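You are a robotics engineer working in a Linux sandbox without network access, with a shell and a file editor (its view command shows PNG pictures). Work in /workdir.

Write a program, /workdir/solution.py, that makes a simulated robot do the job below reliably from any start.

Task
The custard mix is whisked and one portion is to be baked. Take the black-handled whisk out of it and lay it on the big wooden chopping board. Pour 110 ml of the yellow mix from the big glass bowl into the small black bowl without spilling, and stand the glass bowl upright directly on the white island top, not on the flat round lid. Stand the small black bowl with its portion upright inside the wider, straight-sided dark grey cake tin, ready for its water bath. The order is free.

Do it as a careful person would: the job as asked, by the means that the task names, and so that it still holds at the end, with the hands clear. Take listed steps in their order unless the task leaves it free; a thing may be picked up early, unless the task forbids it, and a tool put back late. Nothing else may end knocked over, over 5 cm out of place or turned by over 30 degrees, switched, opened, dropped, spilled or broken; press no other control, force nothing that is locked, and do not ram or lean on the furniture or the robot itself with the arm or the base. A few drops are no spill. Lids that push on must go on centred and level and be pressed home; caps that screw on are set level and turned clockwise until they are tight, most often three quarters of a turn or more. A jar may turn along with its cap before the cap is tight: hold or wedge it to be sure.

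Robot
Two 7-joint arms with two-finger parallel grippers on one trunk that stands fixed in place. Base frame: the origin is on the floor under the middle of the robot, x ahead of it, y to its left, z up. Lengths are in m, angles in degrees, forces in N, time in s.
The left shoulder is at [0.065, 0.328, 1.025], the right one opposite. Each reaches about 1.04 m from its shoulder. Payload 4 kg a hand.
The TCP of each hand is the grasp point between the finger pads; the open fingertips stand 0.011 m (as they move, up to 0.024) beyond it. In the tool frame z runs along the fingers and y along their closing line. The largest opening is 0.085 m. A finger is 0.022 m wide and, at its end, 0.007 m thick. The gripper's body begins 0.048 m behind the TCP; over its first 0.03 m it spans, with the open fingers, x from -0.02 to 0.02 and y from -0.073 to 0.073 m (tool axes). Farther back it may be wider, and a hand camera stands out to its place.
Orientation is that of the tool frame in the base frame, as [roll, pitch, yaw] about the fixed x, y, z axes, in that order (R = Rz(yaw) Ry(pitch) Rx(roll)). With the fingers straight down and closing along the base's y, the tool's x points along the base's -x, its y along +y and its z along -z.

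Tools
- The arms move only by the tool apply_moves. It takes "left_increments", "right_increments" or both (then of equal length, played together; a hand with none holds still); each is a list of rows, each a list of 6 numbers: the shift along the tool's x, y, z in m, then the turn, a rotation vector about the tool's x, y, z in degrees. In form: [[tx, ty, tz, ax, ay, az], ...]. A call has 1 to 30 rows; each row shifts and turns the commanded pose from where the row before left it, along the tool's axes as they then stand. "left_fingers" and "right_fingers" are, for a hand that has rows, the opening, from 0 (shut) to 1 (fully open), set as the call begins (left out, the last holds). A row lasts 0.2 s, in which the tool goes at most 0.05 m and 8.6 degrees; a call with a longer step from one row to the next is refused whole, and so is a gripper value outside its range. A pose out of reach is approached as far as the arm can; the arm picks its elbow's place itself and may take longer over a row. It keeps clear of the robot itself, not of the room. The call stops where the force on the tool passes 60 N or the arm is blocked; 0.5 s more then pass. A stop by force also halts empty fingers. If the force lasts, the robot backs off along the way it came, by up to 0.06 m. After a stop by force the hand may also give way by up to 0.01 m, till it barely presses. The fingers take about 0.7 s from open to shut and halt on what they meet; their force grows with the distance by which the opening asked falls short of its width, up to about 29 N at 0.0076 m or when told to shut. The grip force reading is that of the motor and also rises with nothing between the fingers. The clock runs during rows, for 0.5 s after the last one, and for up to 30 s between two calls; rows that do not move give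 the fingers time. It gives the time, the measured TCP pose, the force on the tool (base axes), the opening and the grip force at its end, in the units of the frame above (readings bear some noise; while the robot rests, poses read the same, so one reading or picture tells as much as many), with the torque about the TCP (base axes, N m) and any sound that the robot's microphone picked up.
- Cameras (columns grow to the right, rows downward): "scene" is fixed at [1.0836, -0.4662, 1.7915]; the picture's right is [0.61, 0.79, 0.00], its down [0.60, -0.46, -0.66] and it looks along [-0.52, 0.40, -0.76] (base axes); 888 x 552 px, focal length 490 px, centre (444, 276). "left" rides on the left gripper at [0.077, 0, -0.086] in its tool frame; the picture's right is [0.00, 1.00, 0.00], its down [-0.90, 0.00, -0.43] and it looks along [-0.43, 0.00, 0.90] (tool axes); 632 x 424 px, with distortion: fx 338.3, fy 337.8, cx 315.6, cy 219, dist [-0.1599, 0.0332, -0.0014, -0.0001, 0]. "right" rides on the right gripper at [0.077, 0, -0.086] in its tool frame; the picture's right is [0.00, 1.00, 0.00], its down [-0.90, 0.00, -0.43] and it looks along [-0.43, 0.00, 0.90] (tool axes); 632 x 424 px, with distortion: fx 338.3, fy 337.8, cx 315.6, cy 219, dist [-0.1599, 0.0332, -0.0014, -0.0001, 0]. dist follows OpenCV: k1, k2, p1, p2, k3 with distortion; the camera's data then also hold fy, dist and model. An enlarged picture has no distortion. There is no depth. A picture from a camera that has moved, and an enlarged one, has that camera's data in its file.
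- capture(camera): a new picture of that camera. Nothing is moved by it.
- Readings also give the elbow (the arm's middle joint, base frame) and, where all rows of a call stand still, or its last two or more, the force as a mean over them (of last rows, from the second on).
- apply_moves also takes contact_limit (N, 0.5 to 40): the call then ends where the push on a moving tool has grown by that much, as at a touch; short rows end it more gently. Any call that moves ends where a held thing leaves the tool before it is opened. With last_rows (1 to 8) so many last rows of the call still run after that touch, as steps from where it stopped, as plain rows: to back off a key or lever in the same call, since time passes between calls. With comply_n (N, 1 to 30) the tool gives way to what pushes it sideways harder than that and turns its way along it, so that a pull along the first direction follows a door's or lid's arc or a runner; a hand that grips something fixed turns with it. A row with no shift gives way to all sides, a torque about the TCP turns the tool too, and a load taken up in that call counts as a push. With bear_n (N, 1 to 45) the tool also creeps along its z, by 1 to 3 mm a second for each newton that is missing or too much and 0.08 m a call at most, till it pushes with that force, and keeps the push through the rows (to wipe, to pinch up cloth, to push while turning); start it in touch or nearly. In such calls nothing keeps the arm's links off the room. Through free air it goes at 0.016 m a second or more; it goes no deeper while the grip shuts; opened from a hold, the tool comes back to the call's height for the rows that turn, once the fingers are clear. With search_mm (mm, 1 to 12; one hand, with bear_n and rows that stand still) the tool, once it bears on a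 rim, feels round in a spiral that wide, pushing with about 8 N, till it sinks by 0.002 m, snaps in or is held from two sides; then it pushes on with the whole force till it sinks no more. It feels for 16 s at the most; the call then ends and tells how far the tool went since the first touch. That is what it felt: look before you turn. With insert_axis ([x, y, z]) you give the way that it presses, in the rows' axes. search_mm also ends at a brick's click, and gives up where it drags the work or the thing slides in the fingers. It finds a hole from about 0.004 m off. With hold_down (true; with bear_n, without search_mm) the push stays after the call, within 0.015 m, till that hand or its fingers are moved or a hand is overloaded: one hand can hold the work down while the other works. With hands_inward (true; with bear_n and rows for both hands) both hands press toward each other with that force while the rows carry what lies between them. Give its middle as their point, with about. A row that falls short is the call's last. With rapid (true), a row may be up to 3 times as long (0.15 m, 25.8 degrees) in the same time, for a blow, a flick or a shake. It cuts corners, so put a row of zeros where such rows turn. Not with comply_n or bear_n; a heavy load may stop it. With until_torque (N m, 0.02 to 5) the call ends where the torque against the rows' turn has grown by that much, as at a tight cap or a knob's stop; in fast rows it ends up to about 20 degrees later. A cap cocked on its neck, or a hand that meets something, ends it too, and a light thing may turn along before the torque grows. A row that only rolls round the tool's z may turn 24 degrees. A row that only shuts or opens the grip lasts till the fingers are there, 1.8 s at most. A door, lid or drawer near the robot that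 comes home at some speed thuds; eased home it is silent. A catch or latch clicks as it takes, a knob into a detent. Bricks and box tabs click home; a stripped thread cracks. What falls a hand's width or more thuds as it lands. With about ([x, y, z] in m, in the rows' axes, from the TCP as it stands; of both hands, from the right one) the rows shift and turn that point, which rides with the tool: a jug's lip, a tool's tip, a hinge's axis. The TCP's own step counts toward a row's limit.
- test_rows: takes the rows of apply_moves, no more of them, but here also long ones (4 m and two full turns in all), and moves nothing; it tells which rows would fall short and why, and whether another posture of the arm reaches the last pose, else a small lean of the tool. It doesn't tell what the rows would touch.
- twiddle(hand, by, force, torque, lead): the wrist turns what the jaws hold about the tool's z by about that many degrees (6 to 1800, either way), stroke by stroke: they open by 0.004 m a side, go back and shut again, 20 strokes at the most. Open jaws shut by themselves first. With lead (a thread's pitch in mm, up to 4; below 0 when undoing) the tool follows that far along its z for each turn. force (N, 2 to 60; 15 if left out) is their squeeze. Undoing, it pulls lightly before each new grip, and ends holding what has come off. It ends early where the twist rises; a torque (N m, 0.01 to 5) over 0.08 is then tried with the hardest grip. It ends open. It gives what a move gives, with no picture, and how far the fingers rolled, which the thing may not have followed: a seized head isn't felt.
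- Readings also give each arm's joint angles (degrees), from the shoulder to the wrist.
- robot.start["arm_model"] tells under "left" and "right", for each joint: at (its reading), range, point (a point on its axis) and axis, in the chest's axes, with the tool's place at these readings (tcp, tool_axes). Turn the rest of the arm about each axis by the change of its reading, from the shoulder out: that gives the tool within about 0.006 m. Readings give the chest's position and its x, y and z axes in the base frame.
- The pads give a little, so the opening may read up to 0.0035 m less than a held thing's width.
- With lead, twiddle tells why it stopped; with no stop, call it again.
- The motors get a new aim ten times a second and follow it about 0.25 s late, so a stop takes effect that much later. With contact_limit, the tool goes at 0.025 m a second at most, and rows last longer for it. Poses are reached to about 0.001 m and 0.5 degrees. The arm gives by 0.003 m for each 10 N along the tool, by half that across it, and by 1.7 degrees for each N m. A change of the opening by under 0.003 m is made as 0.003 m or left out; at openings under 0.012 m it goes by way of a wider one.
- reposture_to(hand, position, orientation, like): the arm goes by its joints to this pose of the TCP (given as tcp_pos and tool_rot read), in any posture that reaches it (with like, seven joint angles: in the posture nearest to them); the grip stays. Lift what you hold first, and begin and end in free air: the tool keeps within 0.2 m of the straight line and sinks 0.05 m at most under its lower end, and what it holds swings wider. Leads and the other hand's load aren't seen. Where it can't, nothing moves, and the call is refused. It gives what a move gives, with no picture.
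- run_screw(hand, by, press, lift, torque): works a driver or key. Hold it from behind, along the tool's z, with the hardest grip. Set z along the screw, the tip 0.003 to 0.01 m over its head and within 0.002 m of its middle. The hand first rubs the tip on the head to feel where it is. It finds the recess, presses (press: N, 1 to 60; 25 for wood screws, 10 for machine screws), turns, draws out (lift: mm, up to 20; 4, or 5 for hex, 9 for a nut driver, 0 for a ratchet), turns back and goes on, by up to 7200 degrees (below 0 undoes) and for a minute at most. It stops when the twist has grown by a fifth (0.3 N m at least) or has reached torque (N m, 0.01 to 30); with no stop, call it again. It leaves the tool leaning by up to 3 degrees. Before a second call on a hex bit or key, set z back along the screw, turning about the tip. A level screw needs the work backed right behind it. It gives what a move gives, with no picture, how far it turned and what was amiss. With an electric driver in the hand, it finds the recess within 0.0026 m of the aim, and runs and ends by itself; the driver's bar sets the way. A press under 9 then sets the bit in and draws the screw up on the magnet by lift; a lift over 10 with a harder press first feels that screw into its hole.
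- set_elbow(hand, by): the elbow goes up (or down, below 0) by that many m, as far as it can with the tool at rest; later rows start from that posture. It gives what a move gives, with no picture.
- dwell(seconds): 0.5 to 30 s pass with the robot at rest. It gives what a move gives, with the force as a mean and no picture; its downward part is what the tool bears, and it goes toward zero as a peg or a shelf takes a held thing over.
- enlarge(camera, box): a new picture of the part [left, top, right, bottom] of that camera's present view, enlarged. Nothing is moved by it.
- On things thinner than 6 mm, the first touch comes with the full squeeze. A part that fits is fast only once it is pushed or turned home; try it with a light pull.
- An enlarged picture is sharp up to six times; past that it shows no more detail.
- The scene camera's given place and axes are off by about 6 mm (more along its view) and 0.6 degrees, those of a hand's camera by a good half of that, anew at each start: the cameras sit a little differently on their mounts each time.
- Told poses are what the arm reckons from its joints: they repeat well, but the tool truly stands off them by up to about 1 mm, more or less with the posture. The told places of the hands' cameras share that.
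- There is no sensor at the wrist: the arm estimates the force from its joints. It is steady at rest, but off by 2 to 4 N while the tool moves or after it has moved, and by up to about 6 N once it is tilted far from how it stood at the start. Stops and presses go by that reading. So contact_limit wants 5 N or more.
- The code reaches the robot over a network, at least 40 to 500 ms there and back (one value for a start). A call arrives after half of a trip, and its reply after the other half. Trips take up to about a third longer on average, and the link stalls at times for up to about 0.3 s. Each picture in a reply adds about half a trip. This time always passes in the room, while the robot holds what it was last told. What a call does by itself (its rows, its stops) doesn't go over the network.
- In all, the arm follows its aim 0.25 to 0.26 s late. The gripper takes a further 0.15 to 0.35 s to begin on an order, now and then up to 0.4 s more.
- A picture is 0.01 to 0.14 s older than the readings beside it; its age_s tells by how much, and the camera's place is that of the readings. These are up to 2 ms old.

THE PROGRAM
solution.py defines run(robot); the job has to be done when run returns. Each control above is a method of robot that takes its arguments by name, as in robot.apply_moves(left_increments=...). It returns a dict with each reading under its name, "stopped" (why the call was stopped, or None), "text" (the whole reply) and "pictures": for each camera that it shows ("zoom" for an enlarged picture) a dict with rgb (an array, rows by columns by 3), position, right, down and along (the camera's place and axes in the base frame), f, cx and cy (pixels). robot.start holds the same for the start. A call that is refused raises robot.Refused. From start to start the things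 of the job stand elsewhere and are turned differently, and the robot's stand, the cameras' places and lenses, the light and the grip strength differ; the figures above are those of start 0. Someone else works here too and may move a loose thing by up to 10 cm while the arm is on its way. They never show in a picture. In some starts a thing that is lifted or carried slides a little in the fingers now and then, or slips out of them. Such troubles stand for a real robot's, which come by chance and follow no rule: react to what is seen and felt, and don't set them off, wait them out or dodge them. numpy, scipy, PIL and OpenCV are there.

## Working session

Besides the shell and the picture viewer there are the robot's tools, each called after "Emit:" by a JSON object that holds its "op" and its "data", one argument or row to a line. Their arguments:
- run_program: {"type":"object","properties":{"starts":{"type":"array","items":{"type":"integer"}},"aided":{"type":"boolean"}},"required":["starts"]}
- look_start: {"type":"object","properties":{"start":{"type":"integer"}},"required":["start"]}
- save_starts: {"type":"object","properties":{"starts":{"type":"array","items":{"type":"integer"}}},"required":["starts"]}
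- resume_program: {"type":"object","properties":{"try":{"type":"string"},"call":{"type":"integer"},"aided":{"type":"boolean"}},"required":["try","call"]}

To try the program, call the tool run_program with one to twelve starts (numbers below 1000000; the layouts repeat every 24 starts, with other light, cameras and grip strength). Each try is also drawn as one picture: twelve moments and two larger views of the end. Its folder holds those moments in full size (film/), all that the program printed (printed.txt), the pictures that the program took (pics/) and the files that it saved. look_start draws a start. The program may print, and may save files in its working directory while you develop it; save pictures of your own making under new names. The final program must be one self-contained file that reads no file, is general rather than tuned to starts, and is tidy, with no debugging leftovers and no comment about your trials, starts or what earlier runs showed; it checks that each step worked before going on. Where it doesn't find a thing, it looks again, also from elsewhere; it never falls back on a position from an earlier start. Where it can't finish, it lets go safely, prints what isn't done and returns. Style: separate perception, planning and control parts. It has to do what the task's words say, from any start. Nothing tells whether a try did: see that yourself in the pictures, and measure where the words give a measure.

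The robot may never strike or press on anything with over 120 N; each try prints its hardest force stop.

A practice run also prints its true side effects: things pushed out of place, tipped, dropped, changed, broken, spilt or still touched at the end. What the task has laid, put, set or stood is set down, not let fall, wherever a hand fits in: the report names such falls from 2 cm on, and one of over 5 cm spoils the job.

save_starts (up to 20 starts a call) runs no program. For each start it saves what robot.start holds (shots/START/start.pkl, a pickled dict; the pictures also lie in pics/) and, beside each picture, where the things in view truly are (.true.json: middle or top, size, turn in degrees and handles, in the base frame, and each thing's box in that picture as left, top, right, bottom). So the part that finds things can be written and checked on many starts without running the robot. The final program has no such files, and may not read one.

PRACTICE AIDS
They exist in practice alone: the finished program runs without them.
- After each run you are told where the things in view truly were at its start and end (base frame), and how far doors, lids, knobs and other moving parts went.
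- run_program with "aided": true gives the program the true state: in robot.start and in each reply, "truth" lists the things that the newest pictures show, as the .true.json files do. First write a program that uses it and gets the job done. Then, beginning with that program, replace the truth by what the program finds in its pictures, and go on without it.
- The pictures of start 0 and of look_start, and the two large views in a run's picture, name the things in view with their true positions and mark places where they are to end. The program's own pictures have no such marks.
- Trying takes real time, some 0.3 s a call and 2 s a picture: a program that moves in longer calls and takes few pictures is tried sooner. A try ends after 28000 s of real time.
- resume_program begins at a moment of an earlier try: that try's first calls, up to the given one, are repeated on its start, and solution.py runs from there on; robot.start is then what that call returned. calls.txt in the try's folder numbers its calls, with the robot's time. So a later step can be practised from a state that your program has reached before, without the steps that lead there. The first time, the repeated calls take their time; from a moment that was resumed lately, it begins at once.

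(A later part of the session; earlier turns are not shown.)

Emit:
{"op": "run_program", "data": {
  "starts": [0,1,2,3,4,5,6,7,8,9,10,11],
  "aided": true
}}

```text
start 0: the program ran to its end; ended at 207 s after 98 calls; force stops 0; side effects: none; picture: runs/013_start0/film.png
truly, at the start (base frame, m): whisk middle [0.572, 0.028, 0.999], turned 11.0 degrees; big chopping board top [0.612, -0.322, 0.959], turned 90.0 degrees; glass mixing bowl middle [0.647, 0.038, 0.96], turned 90.0 degrees; black bowl middle [0.466, 0.264, 0.945], turned -165.0 degrees; island top [0.83, 0.02, 0.91], turned 90.0 degrees; cake tin top [0.74, 0.31, 0.914], turned 90.0 degrees; bowl lid middle [0.632, 0.036, 0.915], turned 90.0 degrees; chopping board middle [0.612, -0.322, 0.935], turned 89.0 degrees
truly, at the end (base frame, m): whisk middle [0.616, -0.318, 0.983], turned 52.0 degrees; big chopping board top [0.612, -0.322, 0.959], turned 90.0 degrees; glass mixing bowl middle [0.856, -0.004, 0.957], turned 88.0 degrees; black bowl middle [0.751, 0.313, 0.949], turned -158.0 degrees; island top [0.83, 0.02, 0.91], turned 90.0 degrees; cake tin top [0.741, 0.307, 0.914], turned 91.0 degrees; chopping board middle [0.612, -0.322, 0.935], turned 89.0 degrees; sieve middle [0.675, 0.531, 0.932], turned -153.0 degrees; cake tin middle [0.741, 0.307, 0.947], turned 91.0 degrees
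truly, parts that move: kitchen timer dial turns from 0 (shut) to 355 (open) degrees: 0 at the start, 0 to 0 on the way, 0 at the end

start 1: the program ran to its end; ended at 216 s after 95 calls; force stops 0; side effects: none; picture: runs/013_start1/film.png
truly, at the start (base frame, m): whisk middle [0.522, 0.028, 0.999], turned 11.0 degrees; big chopping board top [0.562, -0.322, 0.959], turned 90.0 degrees; glass mixing bowl middle [0.597, 0.038, 0.96], turned 90.0 degrees; black bowl middle [0.409, 0.253, 0.945], turned 170.0 degrees; island top [0.78, 0.02, 0.91], turned 90.0 degrees; cake tin top [0.69, 0.31, 0.914], turned 90.0 degrees; bowl lid middle [0.582, 0.036, 0.915], turned 90.0 degrees; chopping board middle [0.562, -0.322, 0.935], turned 89.0 degrees; cake tin middle [0.69, 0.31, 0.947], turned 90.0 degrees; sieve middle [0.625, 0.531, 0.932], turned -153.0 degrees
truly, at the end (base frame, m): whisk middle [0.556, -0.323, 0.983], turned -59.0 degrees; big chopping board top [0.562, -0.322, 0.959], turned 90.0 degrees; glass mixing bowl middle [0.808, -0.022, 0.957], turned 93.0 degrees; black bowl middle [0.695, 0.313, 0.949], turned 171.0 degrees; island top [0.78, 0.02, 0.91], turned 90.0 degrees; cake tin top [0.69, 0.309, 0.914], turned 90.0 degrees; chopping board middle [0.562, -0.322, 0.935], turned 89.0 degrees; sieve middle [0.625, 0.531, 0.932], turned -153.0 degrees; cake tin middle [0.69, 0.309, 0.947], turned 90.0 degrees
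truly, parts that move: kitchen timer dial turns from 0 (shut) to 355 (open) degrees: 0 at the start, 0 to 0 on the way, 0 at the end

start 2: the program ran to its end; ended at 202 s after 97 calls; force stops 0; side effects: none; picture: runs/013_start2/film.png
truly, at the start (base frame, m): whisk middle [0.522, 0.078, 0.999], turned 11.0 degrees; big chopping board top [0.562, -0.272, 0.959], turned 90.0 degrees; glass mixing bowl middle [0.597, 0.088, 0.96], turned 90.0 degrees; black bowl middle [0.445, 0.319, 0.945], turned -98.0 degrees; island top [0.78, 0.07, 0.91], turned 90.0 degrees; cake tin top [0.69, 0.36, 0.914], turned 90.0 degrees; bowl lid middle [0.582, 0.086, 0.915], turned 90.0 degrees; chopping board middle [0.562, -0.272, 0.935], turned 89.0 degrees
truly, at the end (base frame, m): whisk middle [0.552, -0.267, 0.983], turned -59.0 degrees; big chopping board top [0.562, -0.272, 0.959], turned 90.0 degrees; glass mixing bowl middle [0.815, 0.031, 0.957], turned 92.0 degrees; black bowl middle [0.7, 0.353, 0.949], turned -107.0 degrees; cake tin top [0.692, 0.355, 0.914], turned 90.0 degrees; chopping board middle [0.562, -0.272, 0.935], turned 89.0 degrees; sieve middle [0.625, 0.581, 0.932], turned -153.0 degrees; cake tin middle [0.692, 0.355, 0.947], turned 90.0 degrees; measuring jug middle [0.617, -0.538, 0.969], turned -5.0 degrees
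truly, parts that move: kitchen timer dial turns from 0 (shut) to 355 (open) degrees: 0 at the start, 0 to 0 on the way, 0 at the end

start 3: the program ran to its end; ended at 191 s after 97 calls; force stops 0; side effects: none; picture: runs/013_start3/film.png
truly, at the start (base frame, m): whisk middle [0.472, -0.022, 0.999], turned 11.0 degrees; big chopping board top [0.512, -0.372, 0.959], turned 90.0 degrees; glass mixing bowl middle [0.547, -0.012, 0.96], turned 90.0 degrees; black bowl middle [0.372, 0.205, 0.945], turned -174.0 degrees; island top [0.73, -0.03, 0.91], turned 90.0 degrees; cake tin top [0.64, 0.26, 0.914], turned 90.0 degrees; bowl lid middle [0.532, -0.014, 0.915], turned 90.0 degrees; chopping board middle [0.512, -0.372, 0.935], turned 89.0 degrees; cake tin middle [0.64, 0.26, 0.947], turned 90.0 degrees; sieve middle [0.575, 0.481, 0.932], turned -153.0 degrees
truly, at the end (base frame, m): whisk middle [0.518, -0.372, 0.983], turned -55.0 degrees; big chopping board top [0.512, -0.372, 0.959], turned 90.0 degrees; glass mixing bowl middle [0.756, -0.059, 0.957], turned 90.0 degrees; black bowl middle [0.647, 0.261, 0.949], turned -169.0 degrees; island top [0.73, -0.03, 0.91], turned 90.0 degrees; cake tin top [0.64, 0.26, 0.914], turned 90.0 degrees; chopping board middle [0.512, -0.372, 0.935], turned 89.0 degrees; sieve middle [0.575, 0.481, 0.932], turned -153.0 degrees; cake tin middle [0.64, 0.26, 0.947], turned 90.0 degrees; bowl lid middle [0.532, -0.014, 0.915], turned 90.0 degrees; spent vanilla pod middle [0.724, -0.301, 0.912], turned 94.0 degrees
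truly, parts that move: kitchen timer dial turns from 0 (shut) to 355 (open) degrees: 0 at the start, 0 to 0 on the way, 0 at the end

start 4: the program ran to its end; ended at 115 s after 68 calls; force stops 0; side effects: none; picture: runs/013_start4/film.png
truly, at the start (base frame, m): whisk middle [0.572, 0.028, 0.999], turned 11.0 degrees; big chopping board top [0.612, -0.322, 0.959], turned 90.0 degrees; glass mixing bowl middle [0.647, 0.038, 0.96], turned 90.0 degrees; black bowl middle [0.469, 0.247, 0.945], turned -176.0 degrees; island top [0.83, 0.02, 0.91], turned 90.0 degrees; cake tin top [0.74, 0.31, 0.914], turned 90.0 degrees; bowl lid middle [0.632, 0.036, 0.915], turned 90.0 degrees; chopping board middle [0.612, -0.322, 0.935], turned 89.0 degrees; cake tin middle [0.74, 0.31, 0.947], turned 90.0 degrees; sieve middle [0.675, 0.531, 0.932], turned -153.0 degrees
truly, at the end (base frame, m): whisk middle [0.493, 0.016, 0.996], turned 11.0 degrees; big chopping board top [0.612, -0.322, 0.959], turned 90.0 degrees; glass mixing bowl middle [0.647, 0.038, 0.96], turned 90.0 degrees; black bowl middle [0.469, 0.247, 0.945], turned -176.0 degrees; island top [0.83, 0.02, 0.91], turned 90.0 degrees; cake tin top [0.74, 0.31, 0.914], turned 90.0 degrees; chopping board middle [0.612, -0.322, 0.935], turned 89.0 degrees; sieve middle [0.675, 0.531, 0.932], turned -153.0 degrees; cake tin middle [0.74, 0.31, 0.947], turned 90.0 degrees
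truly, parts that move: kitchen timer dial turns from 0 (shut) to 355 (open) degrees: 0 at the start, 0 to 0 on the way, 0 at the end
RESULT trouble at call 67 the whisk was not found
Stopped: the whisk was not found.
Not done: the whisk is not on the board; the portion is not poured; the glass bowl does not stand on the island top; the black bowl does not stand in the cake tin

start 5: the program ran to its end; ended at 295 s after 149 calls; force stops 0; side effects: none; picture: runs/013_start5/film.png
truly, at the start (base frame, m): whisk middle [0.522, -0.022, 0.999], turned 11.0 degrees; big chopping board top [0.562, -0.372, 0.959], turned 90.0 degrees; glass mixing bowl middle [0.597, -0.012, 0.96], turned 90.0 degrees; black bowl middle [0.399, 0.203, 0.945], turned 91.0 degrees; island top [0.78, -0.03, 0.91], turned 90.0 degrees; cake tin top [0.69, 0.26, 0.914], turned 90.0 degrees; bowl lid middle [0.582, -0.014, 0.915], turned 90.0 degrees; chopping board middle [0.562, -0.372, 0.935], turned 89.0 degrees
truly, at the end (base frame, m): whisk middle [0.555, -0.383, 0.983], turned -58.0 degrees; big chopping board top [0.562, -0.372, 0.959], turned 90.0 degrees; glass mixing bowl middle [0.815, -0.079, 0.957], turned 91.0 degrees; black bowl middle [0.69, 0.257, 0.949], turned 99.0 degrees; island top [0.78, -0.03, 0.91], turned 90.0 degrees; cake tin top [0.69, 0.26, 0.914], turned 90.0 degrees; chopping board middle [0.562, -0.372, 0.935], turned 89.0 degrees; sieve middle [0.625, 0.481, 0.932], turned -153.0 degrees; cake tin middle [0.69, 0.26, 0.947], turned 90.0 degrees; bowl lid middle [0.597, -0.011, 0.915], turned 90.0 degrees
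truly, parts that move: kitchen timer dial turns from 0 (shut) to 355 (open) degrees: 0 at the start, 0 to 0 on the way, 0 at the end
RESULT trouble at call 44 the custard in the glass bowl can't be made out
RESULT trouble at call 65 the glass bowl could not be carried on: a pose was out of reach
RESULT trouble at call 66 the glass bowl could not be carried on: stopped in row 8 (left hand): the arm was blocked; the commanded pose is now the measured one

start 6: the program ran to its end; ended at 215 s after 98 calls; force stops 0; side effects: none; picture: runs/013_start6/film.png
truly, at the start (base frame, m): whisk middle [0.472, 0.028, 0.999], turned 11.0 degrees; big chopping board top [0.512, -0.322, 0.959], turned 90.0 degrees; glass mixing bowl middle [0.547, 0.038, 0.96], turned 90.0 degrees; black bowl middle [0.348, 0.252, 0.945], turned 93.0 degrees; island top [0.73, 0.02, 0.91], turned 90.0 degrees; cake tin top [0.64, 0.31, 0.914], turned 90.0 degrees; bowl lid middle [0.532, 0.036, 0.915], turned 90.0 degrees; chopping board middle [0.512, -0.322, 0.935], turned 89.0 degrees; cake tin middle [0.64, 0.31, 0.947], turned 90.0 degrees
truly, at the end (base frame, m): whisk middle [0.518, -0.314, 0.983], turned -55.0 degrees; big chopping board top [0.512, -0.322, 0.959], turned 90.0 degrees; glass mixing bowl middle [0.761, -0.014, 0.957], turned 90.0 degrees; black bowl middle [0.651, 0.311, 0.949], turned 87.0 degrees; island top [0.73, 0.02, 0.91], turned 90.0 degrees; cake tin top [0.64, 0.31, 0.914], turned 90.0 degrees; chopping board middle [0.512, -0.322, 0.935], turned 89.0 degrees; sieve middle [0.575, 0.532, 0.932], turned -153.0 degrees; cake tin middle [0.64, 0.31, 0.947], turned 90.0 degrees; bowl lid middle [0.532, 0.037, 0.915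], turned 90.0 degrees; measuring jug middle [0.567, -0.588, 0.969], turned -5.0 degrees; spent vanilla pod middle [0.724, -0.251, 0.912], turned 94.0 degrees
truly, parts that move: kitchen timer dial turns from 0 (shut) to 355 (open) degrees: 0 at the start, 0 to 0 on the way, 0 at the end

start 7: the program ran to its end; ended at 203 s after 97 calls; force stops 0; side effects: none; picture: runs/013_start7/film.png
truly, at the start (base frame, m): whisk middle [0.522, 0.078, 0.999], turned 11.0 degrees; big chopping board top [0.562, -0.272, 0.959], turned 90.0 degrees; glass mixing bowl middle [0.597, 0.088, 0.96], turned 90.0 degrees; black bowl middle [0.417, 0.322, 0.945], turned 102.0 degrees; island top [0.78, 0.07, 0.91], turned 90.0 degrees; cake tin top [0.69, 0.36, 0.914], turned 90.0 degrees; bowl lid middle [0.582, 0.086, 0.915], turned 90.0 degrees; chopping board middle [0.562, -0.272, 0.935], turned 89.0 degrees
truly, at the end (base frame, m): whisk middle [0.558, -0.272, 0.983], turned -55.0 degrees; big chopping board top [0.562, -0.272, 0.959], turned 90.0 degrees; glass mixing bowl middle [0.833, 0.04, 0.957], turned 89.0 degrees; black bowl middle [0.701, 0.355, 0.949], turned 100.0 degrees; island top [0.78, 0.07, 0.91], turned 90.0 degrees; cake tin top [0.694, 0.351, 0.914], turned 89.0 degrees; chopping board middle [0.562, -0.272, 0.935], turned 89.0 degrees; sieve middle [0.625, 0.581, 0.932], turned -153.0 degrees; cake tin middle [0.694, 0.351, 0.947], turned 89.0 degrees; measuring jug middle [0.617, -0.538, 0.969], turned -5.0 degrees
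truly, parts that move: kitchen timer dial turns from 0 (shut) to 355 (open) degrees: 0 at the start, 0 to 0 on the way, 0 at the end

start 8: the program ran to its end; ended at 100 s after 69 calls; force stops 0; side effects: whisk was let fall 3 cm into its place; picture: runs/013_start8/film.png
truly, at the start (base frame, m): whisk middle [0.472, 0.028, 0.999], turned 11.0 degrees; big chopping board top [0.512, -0.322, 0.959], turned 90.0 degrees; glass mixing bowl middle [0.547, 0.038, 0.96], turned 90.0 degrees; black bowl middle [0.417, 0.262, 0.945], turned 167.0 degrees; island top [0.73, 0.02, 0.91], turned 90.0 degrees; cake tin top [0.64, 0.31, 0.914], turned 90.0 degrees; bowl lid middle [0.532, 0.036, 0.915], turned 90.0 degrees; chopping board middle [0.512, -0.322, 0.935], turned 89.0 degrees; cake tin middle [0.64, 0.31, 0.947], turned 90.0 degrees
truly, at the end (base frame, m): whisk middle [0.398, 0.017, 0.997], turned 15.0 degrees; big chopping board top [0.512, -0.322, 0.959], turned 90.0 degrees; glass mixing bowl middle [0.547, 0.038, 0.96], turned 90.0 degrees; black bowl middle [0.417, 0.262, 0.945], turned 167.0 degrees; island top [0.73, 0.02, 0.91], turned 90.0 degrees; cake tin top [0.64, 0.31, 0.914], turned 90.0 degrees; chopping board middle [0.512, -0.322, 0.935], turned 89.0 degrees; sieve middle [0.575, 0.531, 0.932], turned -153.0 degrees; cake tin middle [0.64, 0.31, 0.947], turned 90.0 degrees; bowl lid middle [0.532, 0.036, 0.915], turned 90.0 degrees; measuring jug middle [0.567, -0.588, 0.969], turned -5.0 degrees; spent vanilla pod middle [0.724, -0.251, 0.912], turned 94.0 degrees
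truly, parts that move: kitchen timer dial turns from 0 (shut) to 355 (open) degrees: 0 at the start, 0 to 0 on the way, 0 at the end
RESULT trouble at call 67 the whisk was not found
Stopped: the whisk was not found.
Not done: the whisk is not on the board; the portion is not poured; the glass bowl does not stand on the island top; the black bowl does not stand in the cake tin

start 9: the program ran to its end; ended at 211 s after 97 calls; force stops 0; side effects: none; picture: runs/013_start9/film.png
truly, at the start (base frame, m): whisk middle [0.572, 0.028, 0.999], turned 11.0 degrees; big chopping board top [0.612, -0.322, 0.959], turned 90.0 degrees; glass mixing bowl middle [0.647, 0.038, 0.96], turned 90.0 degrees; black bowl middle [0.486, 0.27, 0.945], turned 90.0 degrees; island top [0.83, 0.02, 0.91], turned 90.0 degrees; cake tin top [0.74, 0.31, 0.914], turned 90.0 degrees; bowl lid middle [0.632, 0.036, 0.915], turned 90.0 degrees; chopping board middle [0.612, -0.322, 0.935], turned 89.0 degrees
truly, at the end (base frame, m): whisk middle [0.611, -0.321, 0.983], turned 52.0 degrees; big chopping board top [0.612, -0.322, 0.959], turned 90.0 degrees; glass mixing bowl middle [0.861, -0.02, 0.957], turned 91.0 degrees; black bowl middle [0.748, 0.308, 0.949], turned 84.0 degrees; island top [0.83, 0.02, 0.91], turned 90.0 degrees; cake tin top [0.74, 0.31, 0.914], turned 90.0 degrees; chopping board middle [0.612, -0.322, 0.935], turned 89.0 degrees; sieve middle [0.675, 0.531, 0.932], turned -153.0 degrees; cake tin middle [0.74, 0.31, 0.947], turned 90.0 degrees
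truly, parts that move: kitchen timer dial turns from 0 (shut) to 355 (open) degrees: 0 at the start, 0 to 0 on the way, 0 at the end

start 10: the program ran to its end; ended at 187 s after 95 calls; force stops 0; side effects: none; picture: runs/013_start10/film.png
truly, at the start (base frame, m): whisk middle [0.572, 0.028, 0.999], turned 11.0 degrees; big chopping board top [0.612, -0.322, 0.959], turned 90.0 degrees; glass mixing bowl middle [0.647, 0.038, 0.96], turned 90.0 degrees; black bowl middle [0.527, 0.268, 0.945], turned 168.0 degrees; island top [0.83, 0.02, 0.91], turned 90.0 degrees; cake tin top [0.74, 0.31, 0.914], turned 90.0 degrees; bowl lid middle [0.632, 0.036, 0.915], turned 90.0 degrees
truly, at the end (base frame, m): whisk middle [0.6, -0.323, 0.983], turned -59.0 degrees; big chopping board top [0.612, -0.322, 0.959], turned 90.0 degrees; glass mixing bowl middle [0.858, -0.023, 0.957], turned 90.0 degrees; black bowl middle [0.747, 0.305, 0.949], turned 168.0 degrees; island top [0.83, 0.02, 0.91], turned 90.0 degrees; cake tin top [0.742, 0.305, 0.914], turned 91.0 degrees; chopping board middle [0.612, -0.322, 0.935], turned 89.0 degrees; sieve middle [0.675, 0.532, 0.932], turned -153.0 degrees
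truly, parts that move: kitchen timer dial turns from 0 (shut) to 355 (open) degrees: 0 at the start, 0 to 0 on the way, 0 at the end

start 11: the program ran to its end; ended at 191 s after 101 calls; force stops 0; side effects: none; picture: runs/013_start11/film.png
truly, at the start (base frame, m): whisk middle [0.522, 0.028, 0.999], turned 11.0 degrees; big chopping board top [0.562, -0.322, 0.959], turned 90.0 degrees; glass mixing bowl middle [0.597, 0.038, 0.96], turned 90.0 degrees; black bowl middle [0.407, 0.255, 0.945], turned 173.0 degrees; island top [0.78, 0.02, 0.91], turned 90.0 degrees; cake tin top [0.69, 0.31, 0.914], turned 90.0 degrees; bowl lid middle [0.582, 0.036, 0.915], turned 90.0 degrees; cake tin middle [0.69, 0.31, 0.947], turned 90.0 degrees; sieve middle [0.625, 0.532, 0.932], turned -153.0 degrees
truly, at the end (base frame, m): whisk middle [0.552, -0.325, 0.983], turned -58.0 degrees; big chopping board top [0.562, -0.322, 0.959], turned 90.0 degrees; glass mixing bowl middle [0.801, -0.024, 0.957], turned 88.0 degrees; black bowl middle [0.694, 0.303, 0.949], turned 173.0 degrees; island top [0.78, 0.02, 0.91], turned 90.0 degrees; cake tin top [0.692, 0.304, 0.914], turned 91.0 degrees; chopping board middle [0.562, -0.322, 0.935], turned 89.0 degrees; sieve middle [0.625, 0.532, 0.932], turned -153.0 degrees; cake tin middle [0.692, 0.304, 0.947], turned 91.0 degrees
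truly, parts that move: kitchen timer dial turns from 0 (shut) to 355 (open) degrees: 0 at the start, 0 to 0 on the way, 0 at the end
```

```bash
cd /workdir; for s in 4 8; do echo == $s; sed 's/J\[[^]]*\]//g' runs/013_start$s/log.txt | grep -v "capture\|spot_\|fit_" | sed -n '8,62p' | cut -c1-190; done
```

```text
== 4
      find_board -> P[ 0.613 -0.309  0.96 ] r[ 0.  0. -3.] [0.74s]
  1    3.2 apply_ l n4 [0.3796, 0.3802, 1.1912] F[0, -1, 0] w0.0853   
  2   12.1 repost l n0 [0.3802, 0.3803, 1.1895] F[1, 0, 2] w0.0853   
  3   14.6 apply_ r n5 [0.3801, -0.2594, 1.1902] F[0, -2, -1] w0.0853   
  4   25.5 repost r n0 [0.3806, -0.2596, 1.1898] F[-1, 0, 0] w0.0853   
  5   27.5 apply_ r n4 [0.5015, -0.3125, 1.15] F[0, 2, 0] w0.0000   
      find_board -> P[ 0.602 -0.32   0.96 ] r[0. 0. 0.] [0.21s]
  7   31.1 apply_ r n8 [0.4035, -0.0421, 1.1506] F[-2, 1, 0] w0.0000   
  9   32.7 apply_ r n3 [0.4066, 0.0717, 1.1497] F[0, 2, -1] w0.0000   
      find_whisk -> ([0.491 0.017 1.04 ], [ 0.853  0.168 -0.494]) [0.10s]
      lies_on -> False [0.00s]
 11   37.0 apply_ r n8 [0.5082, 0.0208, 1.0887] F[-3, -1, 0] w0.0639   
      handle_is_at -> True [0.02s]
 13   40.2 apply_ r n6 [0.5085, 0.0206, 1.0333] F[-2, 0, 0] w0.0639   
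 14   42.7 apply_ r n5 [0.5084, 0.0206, 1.0335] F[-2, -1, 0] w0.0264   
      TRUTH whisk [0.568, 0.029, 0.998] 29 [[0.49, 0.017, 1.04]]
 15   44.7 apply_ r n22 [0.5078, 0.0205, 1.0917] F[0, 1, 0] w0.0000  ['stopped in row 7 (right hand): the held thing left the tool; the commanded pose is now the measured one'] STOP stopped 
      TRUTH whisk [0.509, 0.019, 1.008] 34 [[0.435, 0.006, 0.959]]
 16   46.6 apply_ r n6 [0.4049, -0.0702, 1.1493] F[-2, 2, -1] w0.0000   
      TRUTH whisk [0.493, 0.016, 0.996] 33 [[0.419, 0.001, 0.947]]
 18   49.1 apply_ r n4 [0.4086, 0.04, 1.1512] F[-2, -1, 0] w0.0000   
      find_whisk -> None [0.08s]
 20   51.5 apply_ r n3 [0.4035, -0.0404, 1.1502] F[-1, 2, 0] w0.0000   
 22   54.0 apply_ r n3 [0.4074, 0.0698, 1.1504] F[-1, 1, 0] w0.0000   
      find_whisk -> None [0.09s]
 24   55.6 apply_ r n3 [0.4849, 0.0937, 1.1502] F[-2, 2, -1] w0.0000   
 26   57.4 apply_ r n3 [0.4864, 0.2077, 1.1508] F[-1, 2, -1] w0.0000   
      find_whisk -> None [0.07s]
 28   61.1 apply_ r n10 [0.4837, -0.1662, 1.1502] F[0, 0, 0] w0.0000   
 30   63.5 apply_ r n3 [0.4821, -0.0583, 1.1505] F[-2, 1, 0] w0.0000   
      find_whisk -> None [0.09s]
 32   65.7 apply_ r n5 [0.6006, 0.0871, 1.1486] F[-1, 2, 1] w0.0000   
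 34   67.5 apply_ r n4 [0.6038, 0.1982, 1.1503] F[-2, 2, 0] w0.0000   
      find_whisk -> None [0.10s]
 36   71.4 apply_ r n10 [0.5967, -0.1688, 1.1505] F[0, 1, -1] w0.0000   
 38   73.7 apply_ r n3 [0.5987, -0.062, 1.1511] F[0, 2, 1] w0.0000   
      find_whisk -> None [0.07s]
 40   76.1 apply_ r n3 [0.6775, -0.0395, 1.1505] F[-1, 0, -1] w0.0000   
 42   78.1 apply_ r n3 [0.6793, 0.0725, 1.1499] F[-1, 1, 0] w0.0000   
      find_whisk -> None [0.09s]
 44   82.7 apply_ r n14 [0.3955, -0.357, 1.1502] F[-1, 2, 0] w0.0000   
 46   85.0 apply_ r n3 [0.3948, -0.252, 1.1508] F[0, 1, -1] w0.0000   
      find_whisk -> None [0.09s]
 48   88.0 apply_ r n6 [0.5752, -0.3928, 1.1511] F[0, 1, 0] w0.0000   
 50   90.3 apply_ r n3 [0.5748, -0.2862, 1.15] F[-1, 1, 1] w0.0000   
      find_whisk -> None [0.08s]
 52   92.0 apply_ r n3 [0.5559, -0.1745, 1.1501] F[-2, 1, 0] w0.0000   
 54   94.4 apply_ r n3 [0.5568, -0.0637, 1.1512] F[0, 0, -1] w0.0000   
      find_whisk -> None [0.05s]
 56   97.2 apply_ r n5 [0.3981, -0.1345, 1.1495] F[-1, 1, -1] w0.0000   
 58   99.7 apply_ r n4 [0.3998, -0.0261, 1.1496] F[0, 1, 0] w0.0000   
      find_whisk -> None [0.09s]
 60  103.6 apply_ r n10 [0.6848, -0.2213, 1.1516] F[0, 1, 1] w0.0000   
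 62  105.2 apply_ r n3 [0.6864, -0.1158, 1.1497] F[0, 0, 0] w0.0000   
      find_whisk -> None [0.07s]
== 8
      find_board -> P[ 0.5   -0.319  0.96 ] r[ 0.  0. -3.] [0.78s]
  1    4.0 apply_ l n5 [0.3802, 0.3803, 1.1899] F[2, 1, 3] w0.0853   
  2   12.7 repost l n0 [0.3802, 0.3798, 1.1902] F[0, 2, 4] w0.0853   
  3   14.4 apply_ r n5 [0.3803, -0.2603, 1.19] F[0, 2, 0] w0.0853   
  4   24.5 repost r n0 [0.38, -0.2603, 1.1906] F[-2, 1, 2] w0.0853   
  5   26.0 apply_ r n2 [0.3885, -0.3213, 1.1493] F[-2, 0, 1] w0.0000   
      find_board -> P[ 0.513 -0.323  0.96 ] r[ 0.  0. -3.] [0.19s]
  7   28.4 apply_ r n8 [0.2947, -0.0591, 1.1508] F[-1, 0, 2] w0.0000   
  9   29.7 apply_ r n3 [0.2954, 0.053, 1.1512] F[-2, -1, 2] w0.0000   
      find_whisk -> ([0.394 0.014 1.045], [ 0.847  0.158 -0.508]) [0.09s]
      lies_on -> False [0.00s]
 11   31.9 apply_ r n7 [0.4121, 0.0166, 1.0937] F[-2, 1, 0] w0.0640   
      handle_is_at -> True [0.01s]
 13   34.8 apply_ r n6 [0.4116, 0.0171, 1.0384] F[-2, 1, 1] w0.0640   
 14   37.0 apply_ r n5 [0.4116, 0.0171, 1.0383] F[-2, 1, 1] w0.0267   
      TRUTH whisk [0.472, 0.028, 0.999] 29 [[0.394, 0.014, 1.042]]
 15   38.7 apply_ r n22 [0.4112, 0.0171, 1.0934] F[-2, 1, 0] w0.0000  ['stopped in row 7 (right hand): the held thing left the tool; the commanded pose is now the measured one'] STOP stopped
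      TRUTH whisk [0.424, 0.018, 1.006] 38 [[0.353, 0.003, 0.953]]
 16   40.5 apply_ r n6 [0.3109, -0.08, 1.1501] F[-2, 1, 2] w0.0000   
      TRUTH whisk [0.398, 0.017, 0.997] 33 [[0.326, -0.002, 0.948]]
 18   41.9 apply_ r n3 [0.314, 0.0327, 1.1492] F[-1, 0, 2] w0.0000   
      find_whisk -> None [0.08s]
 20   43.6 apply_ r n4 [0.2928, -0.0599, 1.1508] F[-2, -1, 2] w0.0000   
 22   45.6 apply_ r n3 [0.2976, 0.0519, 1.151] F[-1, -2, 2] w0.0000   
      find_whisk -> None [0.08s]
 24   47.2 apply_ r n3 [0.3757, 0.0762, 1.15] F[-1, -1, 0] w0.0000   
 26   48.5 apply_ r n3 [0.3762, 0.1905, 1.1511] F[-2, -1, 2] w0.0000   
      find_whisk -> None [0.06s]
 28   52.0 apply_ r n10 [0.3715, -0.1817, 1.1505] F[-2, 1, 1] w0.0000   
 30   54.0 apply_ r n3 [0.3713, -0.0738, 1.1508] F[0, 1, 2] w0.0000   
      find_whisk -> None [0.08s]
 32   56.0 apply_ r n6 [0.5321, 0.0831, 1.1506] F[-2, -1, 2] w0.0000   
 34   57.3 apply_ r n3 [0.5333, 0.1967, 1.1505] F[-2, 1, 2] w0.0000   
      find_whisk -> None [0.07s]
 36   60.0 apply_ r n10 [0.5287, -0.1774, 1.1508] F[-3, 0, 1] w0.0000   
 38   61.3 apply_ r n3 [0.5304, -0.0664, 1.1497] F[-2, 0, 2] w0.0000   
      find_whisk -> None [0.08s]
 40   62.9 apply_ r n4 [0.6084, -0.0454, 1.1505] F[-3, 0, 1] w0.0000   
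 42   64.9 apply_ r n3 [0.6109, 0.0671, 1.1516] F[-2, -1, 1] w0.0000   
      find_whisk -> None [0.09s]
 44   68.9 apply_ r n12 [0.3946, -0.3556, 1.1496] F[-2, 1, 2] w0.0000   
 46   71.1 apply_ r n4 [0.395, -0.2523, 1.1492] F[-2, 1, 1] w0.0000   
      find_whisk -> None [0.06s]
 48   74.0 apply_ r n7 [0.5755, -0.3928, 1.1514] F[-2, 0, 1] w0.0000   
 50   76.1 apply_ r n3 [0.5752, -0.2864, 1.1484] F[-3, 0, 0] w0.0000   
      find_whisk -> None [0.11s]
 52   77.7 apply_ r n4 [0.5555, -0.1736, 1.1503] F[-3, -1, 2] w0.0000   
 54   79.0 apply_ r n3 [0.5571, -0.0639, 1.1512] F[-2, 1, 1] w0.0000   
      find_whisk -> None [0.07s]
 56   80.9 apply_ r n5 [0.3978, -0.1359, 1.15] F[-2, -1, 1] w0.0000   
 58   82.3 apply_ r n3 [0.4006, -0.0238, 1.1498] F[-1, -1, 2] w0.0000   
      find_whisk -> None [0.07s]
 60   85.9 apply_ r n10 [0.684, -0.2225, 1.1515] F[-2, 0, 2] w0.0000   
 62   88.1 apply_ r n3 [0.6864, -0.1152, 1.1493] F[-3, 1, 2] w0.0000   
      find_whisk -> None [0.08s]
```

View /workdir/runs/013_start4/film.png

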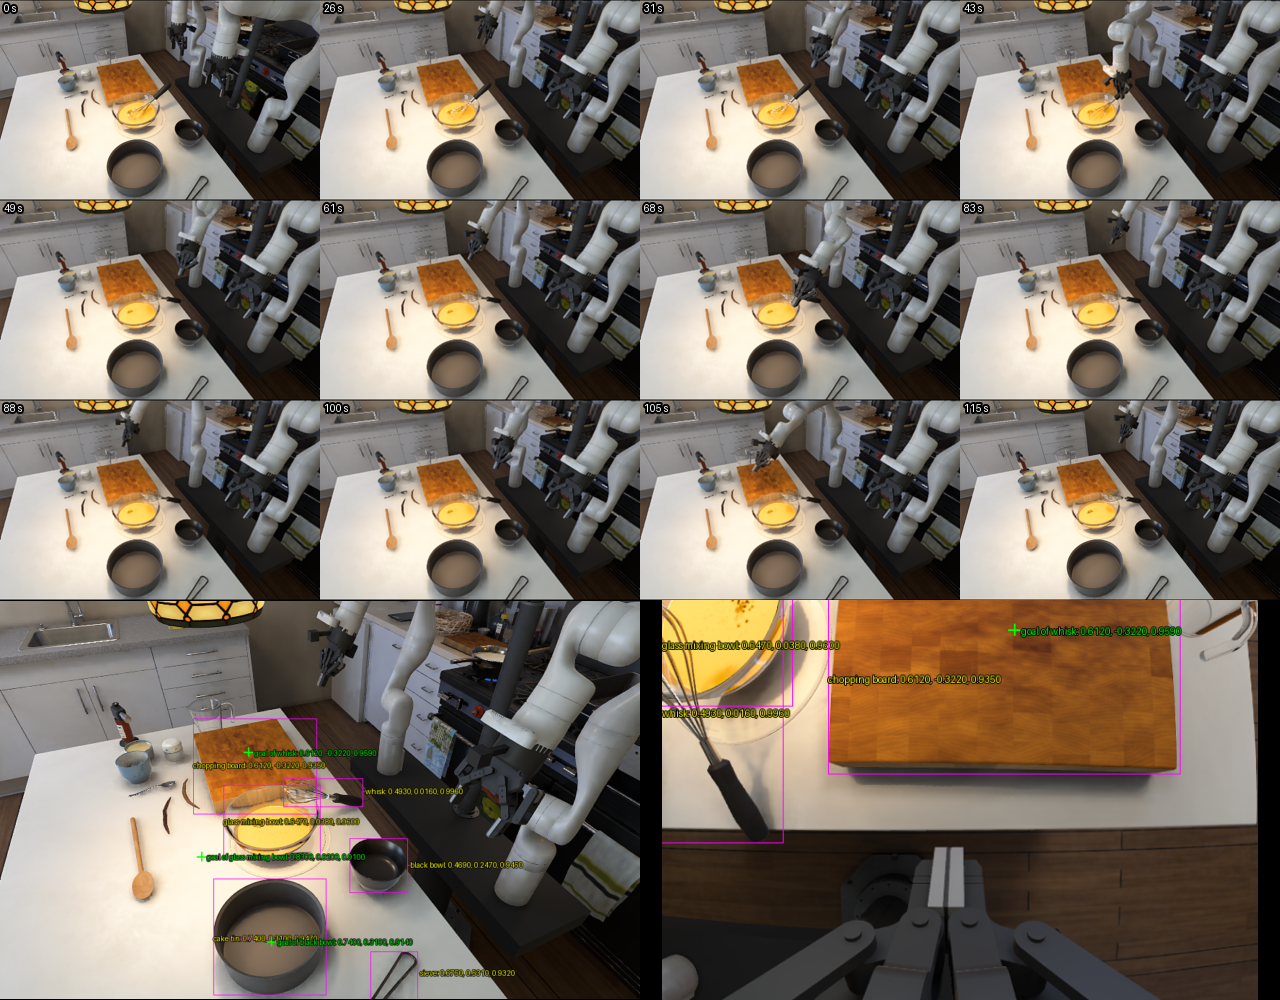

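```bash
cd /workdir; ls; wc -l src/*; cat dev/build.sh; cat src/0_head.py
```

```text
dev
pics
runs
shots
solution.py
src
start0
  140 src/0_head.py
  483 src/1_perception.py
  329 src/2_planning.py
  617 src/3_control.py
 1569 total
#!/bin/bash
# build.sh final | wet | dry
cd /workdir
cat src/0_head.py src/1_perception.py src/2_planning.py src/3_control.py > solution.py
if [ "$1" != final ]; then echo "_DRY = $([ "$1" = dry ] && echo True || echo False)" >> solution.py; cat dev/wrap.py >> solution.py; [ -n "$2" ] && cat "$2" >> solution.py; fi
python3 -c "import solution" && wc -l solution.py; rm -rf __pycache__
"""Portion the custard: whisk onto the board, 110 ml into the black bowl, both bowls put down.

The glass bowl is too heavy for one pinch on its rim, so both hands carry and tip it, while the
cameras that ride on them watch the level rise in the black bowl.
Poses are 4 x 4 matrices in the base frame; lengths are in m, angles in degrees, volumes in ml.
"""
from collections import namedtuple
from contextlib import contextmanager, suppress
from functools import cached_property
from itertools import chain, islice
from time import process_time

import cv2
import numpy as np
from scipy.ndimage import gaussian_filter1d
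from scipy.optimize import least_squares
from scipy.spatial.transform import Rotation

# ======================================================================================
# The things of the job, and geometry
# ======================================================================================

PORTION = 110.0
TOP = 0.910                   # height of the island top
HEADROOM = 1.41               # joints stay below this over the island, where the lamp hangs
HANDS = ("left", "right")
UP = np.array([0.0, 0.0, 1.0])

# Round vessels: (radius, height over the foot) along the outside and the inside, from foot to rim.
Vessel = namedtuple("Vessel", "name outside inside")
GLASS = Vessel("glass bowl",
               np.array([(0.045, 0.0), (0.065, 0.013), (0.078, 0.025), (0.088, 0.035), (0.098, 0.05),
                         (0.106, 0.07), (0.111, 0.086), (0.1168, 0.091)]),
               np.array([(0.035, 0.004), (0.05, 0.008), (0.062, 0.015), (0.075, 0.025), (0.084, 0.035),
                         (0.094, 0.05), (0.102, 0.07), (0.107, 0.085), (0.112, 0.093)]))
BLACK = Vessel("black bowl",
               np.array([(0.041, 0.0), (0.054, 0.028), (0.0634, 0.070)]),
               np.array([(0.040, 0.022), (0.049, 0.026), (0.0530, 0.030), (0.0624, 0.070)]))
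TIN = Vessel("cake tin",
             np.array([(0.101, 0.0), (0.1045, 0.074)]),
             np.array([(0.095, 0.004), (0.098, 0.074)]))
LID_RADIUS, LID_FLOOR = 0.134, 0.003
BOARD_SIZE, BOARD_TOP = (0.304, 0.404), TOP + 0.05
HANDLE_LENGTH, HANDLE_WIDTH = 0.112, 0.030
WHISK_MIDDLE = 0.088          # from the middle of the handle to the middle of the whisk


class Trouble(Exception):
    """A step could not be done."""


def rim_of(vessel):
    """Radius and height of a vessel's rim."""
    return vessel.outside[-1]


def unit(vector):
    vector = np.asarray(vector, float)
    return vector / np.linalg.norm(vector, axis=-1, keepdims=True)


def radial(azimuth):
    """Level unit vectors at the given azimuths."""
    angle = np.radians(azimuth)
    return np.stack([np.cos(angle), np.sin(angle), np.zeros_like(angle)], -1)


def azimuth_of(vector):
    return float(np.degrees(np.arctan2(vector[1], vector[0])))


def level_distance(a, b):
    return np.linalg.norm(np.asarray(a)[..., :2] - np.asarray(b)[..., :2], axis=-1)


def turn(vector):
    return Rotation.from_rotvec(np.asarray(vector, float), degrees=True).as_matrix()


def turn_vector(matrix):
    return Rotation.from_matrix(matrix).as_rotvec(degrees=True)


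def tipped(heading, tilt):
    """Axes that face along the heading and are tipped forward by the tilt."""
    return turn([0, 0, heading]) @ turn([0, tilt, 0])


def axes_from(z_axis, x_axis):
    z_axis = unit(z_axis)
    x_axis = unit(x_axis - z_axis * (x_axis @ z_axis))
    return np.column_stack([x_axis, np.cross(z_axis, x_axis), z_axis])


def pose_of(position, axes=None):
    pose = np.eye(4)
    pose[:3, 3] = position
    if axes is not None:
        pose[:3, :3] = axes
    return pose


def shifted(pose, shift):
    return pose_of(pose[:3, 3] + shift, pose[:3, :3])


def carried(pose, points):
    """Points given in a pose's frame, in the base frame."""
    return np.asarray(points) @ pose[:3, :3].T + pose[:3, 3]


def pose_gap(a, b):
    """Distance and angle between two poses."""
    return np.linalg.norm(a[:3, 3] - b[:3, 3]), np.linalg.norm(turn_vector(a[:3, :3].T @ b[:3, :3]))


def blend(a, b, share):
    step = turn_vector(a[:3, :3].T @ b[:3, :3])
    return pose_of(a[:3, 3] + share * (b[:3, 3] - a[:3, 3]), a[:3, :3] @ turn(share * step))


def rim_frame(vessel, foot, heading=0.0):
    """Pose of the middle of the rim of a vessel that stands upright on the given foot point."""
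    return pose_of(foot + rim_of(vessel)[1] * UP, tipped(heading, 0.0))


def tilt_of(pose):
    return float(np.degrees(np.arccos(np.clip(pose[2, 2], -1.0, 1.0))))


def volume_below(vessel, level, tilt=0.0):
    """What a tipped vessel holds under a level, given as a height over the middle of its rim."""
    heights = np.linspace(vessel.inside[0, 1], vessel.inside[-1, 1], 400)
    radii = np.interp(heights, vessel.inside[:, 1], vessel.inside[:, 0])
    angle = np.radians(max(tilt, 0.2))
    shore = ((heights - rim_of(vessel)[1]) * np.cos(angle) - level) / np.sin(angle)
    share = np.clip(shore / radii, -1.0, 1.0)
    areas = radii ** 2 * (np.arccos(share) - share * np.sqrt(1.0 - share ** 2))
    return float(areas.sum() * (heights[1] - heights[0]) * 1e6)
```

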